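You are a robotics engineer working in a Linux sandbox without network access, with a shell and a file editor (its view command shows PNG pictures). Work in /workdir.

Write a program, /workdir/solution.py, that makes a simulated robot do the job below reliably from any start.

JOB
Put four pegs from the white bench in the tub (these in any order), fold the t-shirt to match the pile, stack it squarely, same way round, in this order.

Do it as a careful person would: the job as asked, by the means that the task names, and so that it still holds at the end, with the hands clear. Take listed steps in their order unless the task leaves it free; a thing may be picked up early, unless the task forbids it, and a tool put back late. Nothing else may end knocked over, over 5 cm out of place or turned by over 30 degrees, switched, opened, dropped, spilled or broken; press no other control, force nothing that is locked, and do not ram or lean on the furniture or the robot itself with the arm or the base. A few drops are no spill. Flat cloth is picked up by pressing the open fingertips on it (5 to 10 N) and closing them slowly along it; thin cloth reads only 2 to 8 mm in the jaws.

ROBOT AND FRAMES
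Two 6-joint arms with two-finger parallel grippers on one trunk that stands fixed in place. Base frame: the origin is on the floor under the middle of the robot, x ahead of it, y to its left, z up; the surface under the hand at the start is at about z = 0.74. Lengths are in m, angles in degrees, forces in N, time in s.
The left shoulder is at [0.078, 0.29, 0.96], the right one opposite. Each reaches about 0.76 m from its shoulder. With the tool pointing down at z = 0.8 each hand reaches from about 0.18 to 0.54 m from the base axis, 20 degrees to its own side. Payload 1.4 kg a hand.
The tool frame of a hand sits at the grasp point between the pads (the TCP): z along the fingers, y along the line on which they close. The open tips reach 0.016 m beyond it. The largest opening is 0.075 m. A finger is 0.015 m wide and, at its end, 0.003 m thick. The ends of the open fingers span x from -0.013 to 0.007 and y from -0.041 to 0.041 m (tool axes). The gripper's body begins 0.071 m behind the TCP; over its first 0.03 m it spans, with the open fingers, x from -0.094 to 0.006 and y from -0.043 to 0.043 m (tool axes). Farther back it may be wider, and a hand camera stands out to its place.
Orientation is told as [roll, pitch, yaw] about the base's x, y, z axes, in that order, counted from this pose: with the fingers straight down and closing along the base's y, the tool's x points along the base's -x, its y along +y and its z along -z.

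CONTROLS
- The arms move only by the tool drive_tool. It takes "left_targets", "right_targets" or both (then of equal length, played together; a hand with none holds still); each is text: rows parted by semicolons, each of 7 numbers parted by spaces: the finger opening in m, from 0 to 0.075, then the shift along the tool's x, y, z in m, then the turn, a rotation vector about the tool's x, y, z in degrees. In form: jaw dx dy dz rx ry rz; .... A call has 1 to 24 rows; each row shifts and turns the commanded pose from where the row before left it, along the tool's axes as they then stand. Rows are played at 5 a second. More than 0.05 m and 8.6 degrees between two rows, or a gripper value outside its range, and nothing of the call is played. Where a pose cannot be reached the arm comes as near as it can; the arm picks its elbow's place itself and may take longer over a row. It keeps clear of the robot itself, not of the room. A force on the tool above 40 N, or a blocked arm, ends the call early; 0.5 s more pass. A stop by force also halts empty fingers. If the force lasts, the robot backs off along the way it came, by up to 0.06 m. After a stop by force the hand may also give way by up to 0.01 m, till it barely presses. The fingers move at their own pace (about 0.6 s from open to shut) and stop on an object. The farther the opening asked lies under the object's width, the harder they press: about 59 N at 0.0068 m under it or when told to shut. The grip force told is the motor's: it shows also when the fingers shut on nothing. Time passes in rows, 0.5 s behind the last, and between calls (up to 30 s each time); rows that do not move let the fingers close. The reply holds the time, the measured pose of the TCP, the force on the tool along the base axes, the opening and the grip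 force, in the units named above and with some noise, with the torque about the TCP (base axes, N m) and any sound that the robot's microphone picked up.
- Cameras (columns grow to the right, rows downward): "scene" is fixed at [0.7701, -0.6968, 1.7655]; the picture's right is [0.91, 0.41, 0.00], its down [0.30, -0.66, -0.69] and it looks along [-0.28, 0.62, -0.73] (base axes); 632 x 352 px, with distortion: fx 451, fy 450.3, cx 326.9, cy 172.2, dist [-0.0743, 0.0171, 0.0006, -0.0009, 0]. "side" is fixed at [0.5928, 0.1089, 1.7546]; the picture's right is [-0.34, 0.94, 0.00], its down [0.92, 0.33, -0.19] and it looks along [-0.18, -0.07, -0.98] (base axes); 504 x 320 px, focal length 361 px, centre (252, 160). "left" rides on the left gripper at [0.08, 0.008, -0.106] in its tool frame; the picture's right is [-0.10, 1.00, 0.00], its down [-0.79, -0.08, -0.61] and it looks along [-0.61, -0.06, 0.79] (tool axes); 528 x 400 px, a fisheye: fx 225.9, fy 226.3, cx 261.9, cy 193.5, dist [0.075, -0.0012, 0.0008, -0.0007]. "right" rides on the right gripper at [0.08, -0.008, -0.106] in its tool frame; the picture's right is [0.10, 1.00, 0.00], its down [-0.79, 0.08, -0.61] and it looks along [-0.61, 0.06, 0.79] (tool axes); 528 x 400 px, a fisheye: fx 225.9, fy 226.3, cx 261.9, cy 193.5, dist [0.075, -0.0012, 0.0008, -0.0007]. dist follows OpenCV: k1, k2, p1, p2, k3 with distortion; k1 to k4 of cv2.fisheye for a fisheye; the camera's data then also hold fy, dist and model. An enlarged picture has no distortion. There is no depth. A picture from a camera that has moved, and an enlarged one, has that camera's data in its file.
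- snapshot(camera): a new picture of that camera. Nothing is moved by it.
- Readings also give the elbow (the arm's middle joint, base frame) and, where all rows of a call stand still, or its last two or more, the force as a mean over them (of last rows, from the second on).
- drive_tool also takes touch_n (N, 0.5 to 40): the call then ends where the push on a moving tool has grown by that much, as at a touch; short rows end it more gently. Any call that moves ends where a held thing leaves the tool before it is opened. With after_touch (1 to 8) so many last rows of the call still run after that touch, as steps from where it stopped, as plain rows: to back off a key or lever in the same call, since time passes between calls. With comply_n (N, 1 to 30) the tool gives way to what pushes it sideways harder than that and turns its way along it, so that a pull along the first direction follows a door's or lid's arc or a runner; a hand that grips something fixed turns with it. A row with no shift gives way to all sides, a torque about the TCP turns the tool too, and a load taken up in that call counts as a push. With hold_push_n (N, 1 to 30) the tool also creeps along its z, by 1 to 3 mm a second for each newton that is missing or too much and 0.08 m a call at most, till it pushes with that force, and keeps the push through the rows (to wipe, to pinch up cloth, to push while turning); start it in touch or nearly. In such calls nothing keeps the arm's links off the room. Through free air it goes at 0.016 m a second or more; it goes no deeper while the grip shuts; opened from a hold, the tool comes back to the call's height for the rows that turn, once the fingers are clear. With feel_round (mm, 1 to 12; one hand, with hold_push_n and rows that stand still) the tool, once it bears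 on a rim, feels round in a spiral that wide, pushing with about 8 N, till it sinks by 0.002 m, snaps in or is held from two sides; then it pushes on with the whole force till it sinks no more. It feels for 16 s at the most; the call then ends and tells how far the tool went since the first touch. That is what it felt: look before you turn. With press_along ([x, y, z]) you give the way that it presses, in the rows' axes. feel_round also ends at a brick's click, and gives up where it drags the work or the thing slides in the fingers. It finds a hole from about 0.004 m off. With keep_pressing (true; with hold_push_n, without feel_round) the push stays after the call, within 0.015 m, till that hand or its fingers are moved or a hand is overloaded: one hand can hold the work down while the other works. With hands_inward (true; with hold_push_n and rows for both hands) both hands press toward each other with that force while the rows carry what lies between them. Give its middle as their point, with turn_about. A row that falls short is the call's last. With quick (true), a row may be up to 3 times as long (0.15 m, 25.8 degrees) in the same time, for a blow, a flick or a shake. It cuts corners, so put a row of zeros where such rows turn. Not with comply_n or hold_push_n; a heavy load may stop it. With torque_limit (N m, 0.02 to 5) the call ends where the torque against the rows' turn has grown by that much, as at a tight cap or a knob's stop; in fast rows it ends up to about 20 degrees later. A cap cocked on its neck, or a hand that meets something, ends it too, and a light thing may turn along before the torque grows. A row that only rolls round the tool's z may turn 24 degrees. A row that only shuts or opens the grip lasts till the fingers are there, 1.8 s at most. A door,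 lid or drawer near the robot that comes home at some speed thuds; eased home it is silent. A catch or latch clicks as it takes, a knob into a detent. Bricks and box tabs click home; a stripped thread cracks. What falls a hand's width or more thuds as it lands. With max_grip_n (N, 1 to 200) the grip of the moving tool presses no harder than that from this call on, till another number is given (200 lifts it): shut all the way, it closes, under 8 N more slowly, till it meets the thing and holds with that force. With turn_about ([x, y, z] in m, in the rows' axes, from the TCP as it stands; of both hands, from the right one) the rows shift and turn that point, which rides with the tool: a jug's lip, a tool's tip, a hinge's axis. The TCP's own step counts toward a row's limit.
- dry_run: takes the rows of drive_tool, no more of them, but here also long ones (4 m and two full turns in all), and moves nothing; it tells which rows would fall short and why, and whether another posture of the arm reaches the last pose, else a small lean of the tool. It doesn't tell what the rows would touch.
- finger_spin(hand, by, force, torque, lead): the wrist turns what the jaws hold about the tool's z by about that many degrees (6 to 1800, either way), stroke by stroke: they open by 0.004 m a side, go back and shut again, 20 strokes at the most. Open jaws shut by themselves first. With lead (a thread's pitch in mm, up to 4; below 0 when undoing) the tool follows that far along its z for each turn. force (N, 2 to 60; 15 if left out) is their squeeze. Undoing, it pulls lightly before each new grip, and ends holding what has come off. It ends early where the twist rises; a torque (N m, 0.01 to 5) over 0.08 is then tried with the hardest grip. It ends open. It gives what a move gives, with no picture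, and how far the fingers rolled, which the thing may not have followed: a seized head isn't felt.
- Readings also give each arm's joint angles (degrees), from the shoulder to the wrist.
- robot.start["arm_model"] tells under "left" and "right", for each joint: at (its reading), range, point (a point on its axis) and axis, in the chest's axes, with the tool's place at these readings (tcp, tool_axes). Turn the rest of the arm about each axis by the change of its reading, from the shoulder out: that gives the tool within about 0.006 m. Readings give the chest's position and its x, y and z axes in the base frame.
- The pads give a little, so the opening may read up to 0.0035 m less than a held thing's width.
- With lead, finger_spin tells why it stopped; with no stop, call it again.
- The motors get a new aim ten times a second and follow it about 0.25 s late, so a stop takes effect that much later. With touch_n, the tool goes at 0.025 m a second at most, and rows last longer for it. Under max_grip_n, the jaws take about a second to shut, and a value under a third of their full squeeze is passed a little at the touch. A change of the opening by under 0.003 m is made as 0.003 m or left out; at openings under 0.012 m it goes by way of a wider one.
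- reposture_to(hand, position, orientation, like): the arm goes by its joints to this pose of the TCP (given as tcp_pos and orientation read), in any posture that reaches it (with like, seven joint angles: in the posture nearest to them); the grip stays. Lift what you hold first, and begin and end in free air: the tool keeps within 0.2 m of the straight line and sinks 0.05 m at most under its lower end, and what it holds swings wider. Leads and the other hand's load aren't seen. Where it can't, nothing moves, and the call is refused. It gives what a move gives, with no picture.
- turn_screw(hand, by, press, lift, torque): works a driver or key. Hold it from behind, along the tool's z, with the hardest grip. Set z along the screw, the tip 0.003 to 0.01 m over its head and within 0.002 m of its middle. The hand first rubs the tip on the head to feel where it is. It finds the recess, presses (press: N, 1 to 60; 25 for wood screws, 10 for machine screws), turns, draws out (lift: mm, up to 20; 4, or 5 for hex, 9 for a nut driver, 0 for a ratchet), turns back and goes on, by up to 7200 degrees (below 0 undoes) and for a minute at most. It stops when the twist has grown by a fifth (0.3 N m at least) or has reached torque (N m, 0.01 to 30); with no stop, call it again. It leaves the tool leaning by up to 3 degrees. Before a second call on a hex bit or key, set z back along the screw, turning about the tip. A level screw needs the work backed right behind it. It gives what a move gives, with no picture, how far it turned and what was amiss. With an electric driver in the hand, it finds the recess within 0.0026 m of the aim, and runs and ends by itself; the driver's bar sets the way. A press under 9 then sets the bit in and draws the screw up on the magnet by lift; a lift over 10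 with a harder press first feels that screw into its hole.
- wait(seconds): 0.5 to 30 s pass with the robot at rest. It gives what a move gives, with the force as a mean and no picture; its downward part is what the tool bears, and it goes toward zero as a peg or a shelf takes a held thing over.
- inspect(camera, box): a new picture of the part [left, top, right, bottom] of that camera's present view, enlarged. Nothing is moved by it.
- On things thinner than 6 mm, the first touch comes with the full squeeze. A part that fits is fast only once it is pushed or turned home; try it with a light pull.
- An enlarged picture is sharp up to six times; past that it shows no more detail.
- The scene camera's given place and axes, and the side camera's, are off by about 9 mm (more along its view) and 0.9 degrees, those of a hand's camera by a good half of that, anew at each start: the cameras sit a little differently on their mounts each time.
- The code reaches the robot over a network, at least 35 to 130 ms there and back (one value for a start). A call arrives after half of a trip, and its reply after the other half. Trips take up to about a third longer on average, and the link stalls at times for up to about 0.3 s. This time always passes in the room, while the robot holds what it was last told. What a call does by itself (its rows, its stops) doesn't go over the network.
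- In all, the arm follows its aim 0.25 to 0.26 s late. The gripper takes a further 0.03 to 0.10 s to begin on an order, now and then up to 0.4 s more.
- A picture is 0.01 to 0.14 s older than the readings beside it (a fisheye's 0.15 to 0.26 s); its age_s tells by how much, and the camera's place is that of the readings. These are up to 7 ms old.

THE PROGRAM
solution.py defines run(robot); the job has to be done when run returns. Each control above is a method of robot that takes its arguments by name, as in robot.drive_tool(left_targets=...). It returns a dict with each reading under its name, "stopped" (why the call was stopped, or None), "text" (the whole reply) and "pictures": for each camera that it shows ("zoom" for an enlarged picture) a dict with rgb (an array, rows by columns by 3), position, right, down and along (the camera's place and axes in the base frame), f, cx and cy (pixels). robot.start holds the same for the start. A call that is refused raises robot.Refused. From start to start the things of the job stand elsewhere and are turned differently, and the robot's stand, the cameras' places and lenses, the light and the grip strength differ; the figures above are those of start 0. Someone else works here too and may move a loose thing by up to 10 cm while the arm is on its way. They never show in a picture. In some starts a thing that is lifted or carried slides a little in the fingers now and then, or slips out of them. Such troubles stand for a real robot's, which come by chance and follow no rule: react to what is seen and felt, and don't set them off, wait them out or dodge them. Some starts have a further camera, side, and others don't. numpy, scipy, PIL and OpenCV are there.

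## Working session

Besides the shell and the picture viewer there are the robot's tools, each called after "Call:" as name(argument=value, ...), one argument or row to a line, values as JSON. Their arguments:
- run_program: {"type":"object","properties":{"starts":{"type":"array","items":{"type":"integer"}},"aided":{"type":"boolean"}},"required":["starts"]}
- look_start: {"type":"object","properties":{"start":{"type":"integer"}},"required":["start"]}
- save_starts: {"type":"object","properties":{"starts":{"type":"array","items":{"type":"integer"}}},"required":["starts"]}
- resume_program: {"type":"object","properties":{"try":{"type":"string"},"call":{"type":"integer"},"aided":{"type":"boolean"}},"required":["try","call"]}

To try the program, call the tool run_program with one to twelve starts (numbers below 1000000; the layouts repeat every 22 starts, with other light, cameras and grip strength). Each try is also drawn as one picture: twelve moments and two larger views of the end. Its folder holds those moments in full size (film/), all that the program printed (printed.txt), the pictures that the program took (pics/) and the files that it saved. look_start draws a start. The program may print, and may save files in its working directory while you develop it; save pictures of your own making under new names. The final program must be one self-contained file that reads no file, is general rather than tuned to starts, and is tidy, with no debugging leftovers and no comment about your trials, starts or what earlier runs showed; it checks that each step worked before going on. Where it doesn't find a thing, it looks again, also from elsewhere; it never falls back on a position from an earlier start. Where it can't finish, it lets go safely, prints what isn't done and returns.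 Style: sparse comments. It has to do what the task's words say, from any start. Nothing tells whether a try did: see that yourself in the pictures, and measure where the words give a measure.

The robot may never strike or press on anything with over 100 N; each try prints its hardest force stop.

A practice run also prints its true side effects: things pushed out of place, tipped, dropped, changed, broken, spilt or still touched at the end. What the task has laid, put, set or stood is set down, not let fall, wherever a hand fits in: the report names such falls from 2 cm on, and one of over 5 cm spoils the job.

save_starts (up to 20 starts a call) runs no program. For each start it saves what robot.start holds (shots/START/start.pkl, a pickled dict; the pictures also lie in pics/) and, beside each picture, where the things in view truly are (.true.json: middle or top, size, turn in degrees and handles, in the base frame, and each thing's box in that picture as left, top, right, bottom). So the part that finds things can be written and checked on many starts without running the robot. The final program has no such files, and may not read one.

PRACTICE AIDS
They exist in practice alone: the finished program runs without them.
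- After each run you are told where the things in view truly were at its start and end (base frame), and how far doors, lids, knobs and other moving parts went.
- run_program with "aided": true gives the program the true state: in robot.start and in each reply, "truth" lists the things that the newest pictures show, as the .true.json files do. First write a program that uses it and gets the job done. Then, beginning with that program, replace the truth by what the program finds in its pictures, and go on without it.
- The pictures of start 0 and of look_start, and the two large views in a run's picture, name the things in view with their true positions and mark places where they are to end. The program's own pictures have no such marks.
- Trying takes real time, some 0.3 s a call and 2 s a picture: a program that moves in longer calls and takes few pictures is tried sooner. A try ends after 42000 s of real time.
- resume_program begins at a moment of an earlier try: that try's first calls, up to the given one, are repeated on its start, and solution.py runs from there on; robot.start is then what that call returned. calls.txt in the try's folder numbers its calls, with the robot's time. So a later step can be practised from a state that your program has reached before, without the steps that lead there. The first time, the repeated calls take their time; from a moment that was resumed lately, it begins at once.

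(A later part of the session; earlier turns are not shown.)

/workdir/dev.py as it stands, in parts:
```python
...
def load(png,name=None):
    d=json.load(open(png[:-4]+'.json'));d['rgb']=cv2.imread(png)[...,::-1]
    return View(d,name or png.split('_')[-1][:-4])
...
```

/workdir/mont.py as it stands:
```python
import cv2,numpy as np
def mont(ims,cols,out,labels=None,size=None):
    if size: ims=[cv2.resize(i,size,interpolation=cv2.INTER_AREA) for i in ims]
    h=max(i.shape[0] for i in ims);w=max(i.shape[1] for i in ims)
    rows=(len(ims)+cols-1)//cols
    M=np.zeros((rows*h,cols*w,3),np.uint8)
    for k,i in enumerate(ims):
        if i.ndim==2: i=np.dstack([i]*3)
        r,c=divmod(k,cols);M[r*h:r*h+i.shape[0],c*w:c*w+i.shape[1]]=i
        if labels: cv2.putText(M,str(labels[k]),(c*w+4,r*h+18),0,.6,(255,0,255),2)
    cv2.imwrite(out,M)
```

View /workdir/v/a.png

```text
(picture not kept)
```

```bash
cd /workdir; export OPENBLAS_NUM_THREADS=1; sed -i 's/marks\[:2, 0\]).max() < 0.035/marks[:2, 0]).max() < 0.027/' src/i_shirt.py; python3 - <<'E'
import json,glob,cv2
from mont import mont
ims=[];L=[]
for f in sorted(glob.glob('runs/020_start21/pics/*_left.json')):
    t=json.load(open(f)).get('time_s',0)
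    if 99<t<140: ims.append(cv2.imread(f[:-4]+'png'));L.append('%s %.0f'%(f[-13:-5],t))
print(L);mont(ims[:8],4,'v/a.png',L[:8])
E
grep -hE "lowered" runs/020_start*/log.txt | awk '{print}' | cut -d']' -f2-4 | tr '\n' ';' | cut -c1-3000; grep -hE " peg (left|right)" runs/020_start*/log.txt | sed -E 's/.*\[array/ /' | tr '\n' ';'
```

```text
[]
 lowered [0.402 0.305 0.755] 0.0145 [-0.4 -0.5 -0.5]; lowered [0.354 0.304 0.755] 0.015 [0.1 0.2 0. ]; lowered [0.38  0.304 0.756] 0.0147 [1.4 0.1 1.9]; lowered [0.377 0.304 0.77 ] 0.014 [-0.1  0.3  0.5]; lowered [0.506 0.373 0.758] 0.0145 [-1.1  0.7  2. ]; lowered [0.507 0.374 0.776] 0.0159 [-3.9  0.2  7.9]; lowered [0.485 0.374 0.759] 0.0147 [-2.9  0.2  1.9]; lowered [0.45  0.119 0.749] 0.0138 [-0.1 -0.8  0.7]; lowered [0.484 0.377 0.781] 0.0143 [ 1.  -0.2  5.9]; lowered [0.56  0.322 0.759] 0.0142 [-1.   0.   0.6]; lowered [0.56  0.368 0.758] 0.0143 [-0.3  0.   0.3]; lowered [0.56  0.344 0.764] 0.014 [-1.5 -0.4  3.2]; lowered [0.558 0.346 0.773] 0.0144 [-0.2 -0.5  0.1]; lowered [0.545 0.362 0.758] 0.0149 [2.7 0.5 0.3]; lowered [0.546 0.408 0.758] 0.0146 [ 1.6 -0.4  0.5]; lowered [0.451 0.12  0.749] 0.0149 [-1.2  1.2  0.8]; lowered [0.533 0.394 0.758] 0.0144 [0.  0.2 0.5]; lowered [0.452 0.121 0.749] 0.0142 [-2.3  0.5  0.5]; lowered [0.533 0.392 0.771] 0.0134 [ 0.  -0.3  0. ]; lowered [0.424 0.208 0.756] 0.0145 [-0.9 -0.5 -0.3]; lowered [0.379 0.21  0.756] 0.0145 [-1.3 -0.5  0.7]; lowered [0.403 0.211 0.764] 0.0142 [-2.6  0.6  5.4]; lowered [0.4   0.209 0.772] 0.0139 [ 1.3 -0.4  0.1]; lowered [0.428 0.357 0.758] 0.0137 [ 3.   0.8 -1.1]; lowered [0.426 0.406 0.757] 0.0146 [2.5 0.3 0.1]; lowered [0.427 0.379 0.757] 0.0146 [-1.1  0.5  1. ]; lowered [0.427 0.38  0.77 ] 0.0148 [-0.5 -0.7  1.9]; lowered [0.534 0.38  0.757] 0.0146 [ 0.3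 -0.6  0.4]; lowered [0.49  0.377 0.756] 0.0146 [-0.2 -0.6  1. ]; lowered [0.513 0.379 0.757] 0.0146 [0.4 0.3 0.6]; lowered [0.51  0.381 0.772] 0.0149 [-3.3 -1.2 -0.8]; lowered [0.438 0.079 0.75 ] 0.0133 [-0.1  0.5  0.7]; lowered [0.483 0.219 0.758] 0.0139 [0.1 0.  0.9]; lowered [0.437 0.217 0.757] 0.0143 [-0.2  0.4  0.5]; lowered [0.458 0.219 0.759] 0.015 [1.  1.3 6.1]; lowered [0.454 0.219 0.769] 0.0146 [ 0.1 -0.3  0.3]; lowered [0.374 0.306 0.762] 0.0156 [ 0.   0.5 -0.1]; lowered [0.364 0.352 0.757] 0.0144 [ 0.1 -0.4  1.9]; lowered [0.391 0.332 0.773] 0.017 [-1.6 -0.5 11.2]; lowered [0.37  0.332 0.769] 0.0146 [-0.1  0.4 -0.2]; lowered [0.341 0.172 0.755] 0.0146 [0.1 0.7 0.6]; lowered [0.472 0.09  0.75 ] 0.0148 [ 0.4 -0.3  1.1]; lowered [0.325 0.216 0.756] 0.0148 [-0.1  0.7  0. ]; lowered [0.482 0.22  0.753] 0.0155 [-0.9 -0.5  1.3]; lowered [0.334 0.193 0.755] 0.0141 [ 0.  -0.8  1.4]; lowered [0.333 0.193 0.769] 0.0148 [-0.1 -0.9  0.3]; lowered [0.519 0.15  0.748] 0.0132 [-4.9  2.9  0.6]; lowered [0.383 0.162 0.779] 0.0139 [-1.3  2.1 16.5]; lowered [0.356 0.202 0.756] 0.0152 [0.1 0.4 0.8]; lowered [0.365 0.181 0.761] 0.0147 [-1.1  0.3  7.1]; lowered [0.47  0.061 0.748] 0.0158 [-1.  -0.3  0.4]; lowered [0.364 0.181 0.77 ] 0.0147 [ 0.   0.4 -0.3]; lowered [0.464 0.382 0.758] 0.0145 [-0.1  0.   0.9]; lowered [0.508 0.382 0.757] 0.0139 [0.9 0.  0.9]; lowered [0.486 0.381 0.757] 0.0147 [ 0.2 -0.7  0.5]; lowered [0.483 0.38  0.771] 0.0149 [-4.8 -0.9  1.1];
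 ([-0.011,  0.006])]; ([0.012, 0.012])]; ([0.002, 0.009])]; ([-0.006,  0.007])]; ([-0.004, -0.   ])]; ([ 0.025, -0.004])];[70 96s 336] peg left [0.363 0.101] 0.2058 [];[82 113s 397] peg left [0.232 0.302] 3.2629 []; ([-0.   ,  0.005])]; ([0.008, 0.003])]; ([0.004, 0.004])]; ([-0.003,  0.003])]; ([ 0.   , -0.005])]; ([-0.005,  0.   ])]; ([0.01 , 0.006])];[70 96s 333] peg left [0.267 0.267] 1.4258 []; ([0.009, 0.001])]; ([ 0.002, -0.001])];[111 158s 538] peg left [0.449 0.122] 0.5055 []; ([ 0.004, -0.   ])]; ([ 0.01, -0.  ])]; ([0.001, 0.002])]; ([-0.   ,  0.001])]; ([-0.002,  0.007])]; ([ 0.007, -0.005])]; ([0.007, 0.003])];[82 115s 399] peg left [0.334 0.201] 0.3037 []; ([-0.007,  0.001])]; ([ 0.001, -0.003])]; ([-0.002,  0.   ])]; ([0.002, 0.007])]; ([0.012, 0.002])]; ([0.001, 0.007])];[69 95s 349] peg left [0.44  0.072] 0.0055 [];[81 112s 411] peg left [ 0.282 -0.037] 1.2408 []; ([-0.008, -0.004])]; ([-0.011,  0.015])]; ([0.008, 0.004])]; ([-0.032,  0.005])]; ([0., 0.])]; ([-0.005,  0.002])];[48 58s 199] peg right [ 0.681 -0.033] 7.9228 []; ([-0.001,  0.006])];[71 91s 320] peg left [0.667 0.301] 8.6186 []; ([-0.001, -0.007])]; ([-0.001, -0.004])];[36 43s 156] peg left [0.219 0.293] 17.8724 [];[47 60s 213] peg left [0.525 0.15 ] 0.0033 []; ([ 0.009, -0.002])]; ([-0.004,  0.003])]; ([ 0.004, -0.013])];[94 126s 465] peg left [0.469 0.068] 0.0038 []; ([-0.006,  0.003])]; ([-0.006, -0.   ])]; ([ 0.008, -0.003])]; ([ 0.007, -0.003])];Traceback (most recent call last):
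  File "<stdin>", line 7, in <module>
  File "/workdir/mont.py", line 4, in mont
    h=max(i.shape[0] for i in ims);w=max(i.shape[1] for i in ims)
ValueError: max() iterable argument is empty
```

View /workdir/v/a.png

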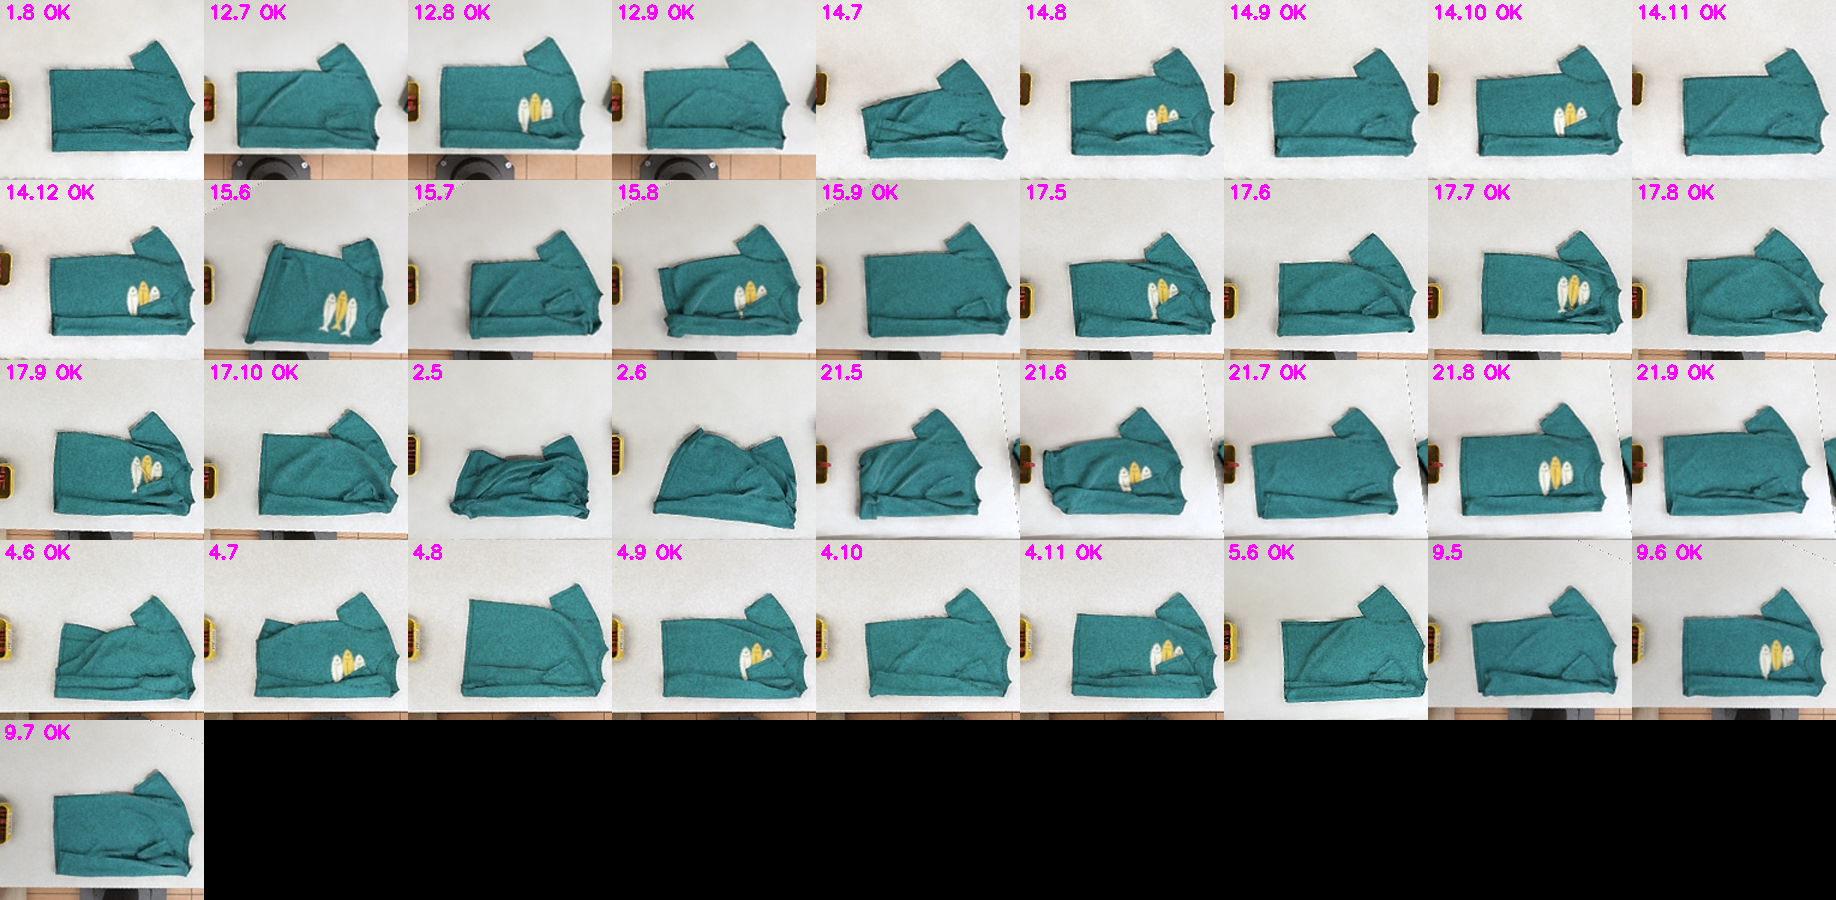

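```bash
cd /workdir; ls; wc -l src/*; cat build.sh
```

```text
__pycache__
build.sh
dev.py
exp
fake.py
faketest.py
mkres.py
mkwhich.py
mont.py
old
pics
runs
rv.py
shots
show.py
sim
solution.py
src
start0
sv.py
tmp
v
   183 src/a_kin.py
    58 src/b_cam.py
   353 src/c_body.py
   320 src/d_see.py
   193 src/e_bench.py
   177 src/f_pegs.py
   117 src/g_shape.py
   106 src/h_hold.py
   210 src/i_shirt.py
   121 src/j_stack.py
  1838 total
#!/bin/bash
# usage: build.sh main.py
cd /workdir; : > solution.py
for f in src/[a-y]_*.py "$@"; do cat $f >> solution.py; printf '\n\n' >> solution.py; done
python3 -m py_compile solution.py; date
```

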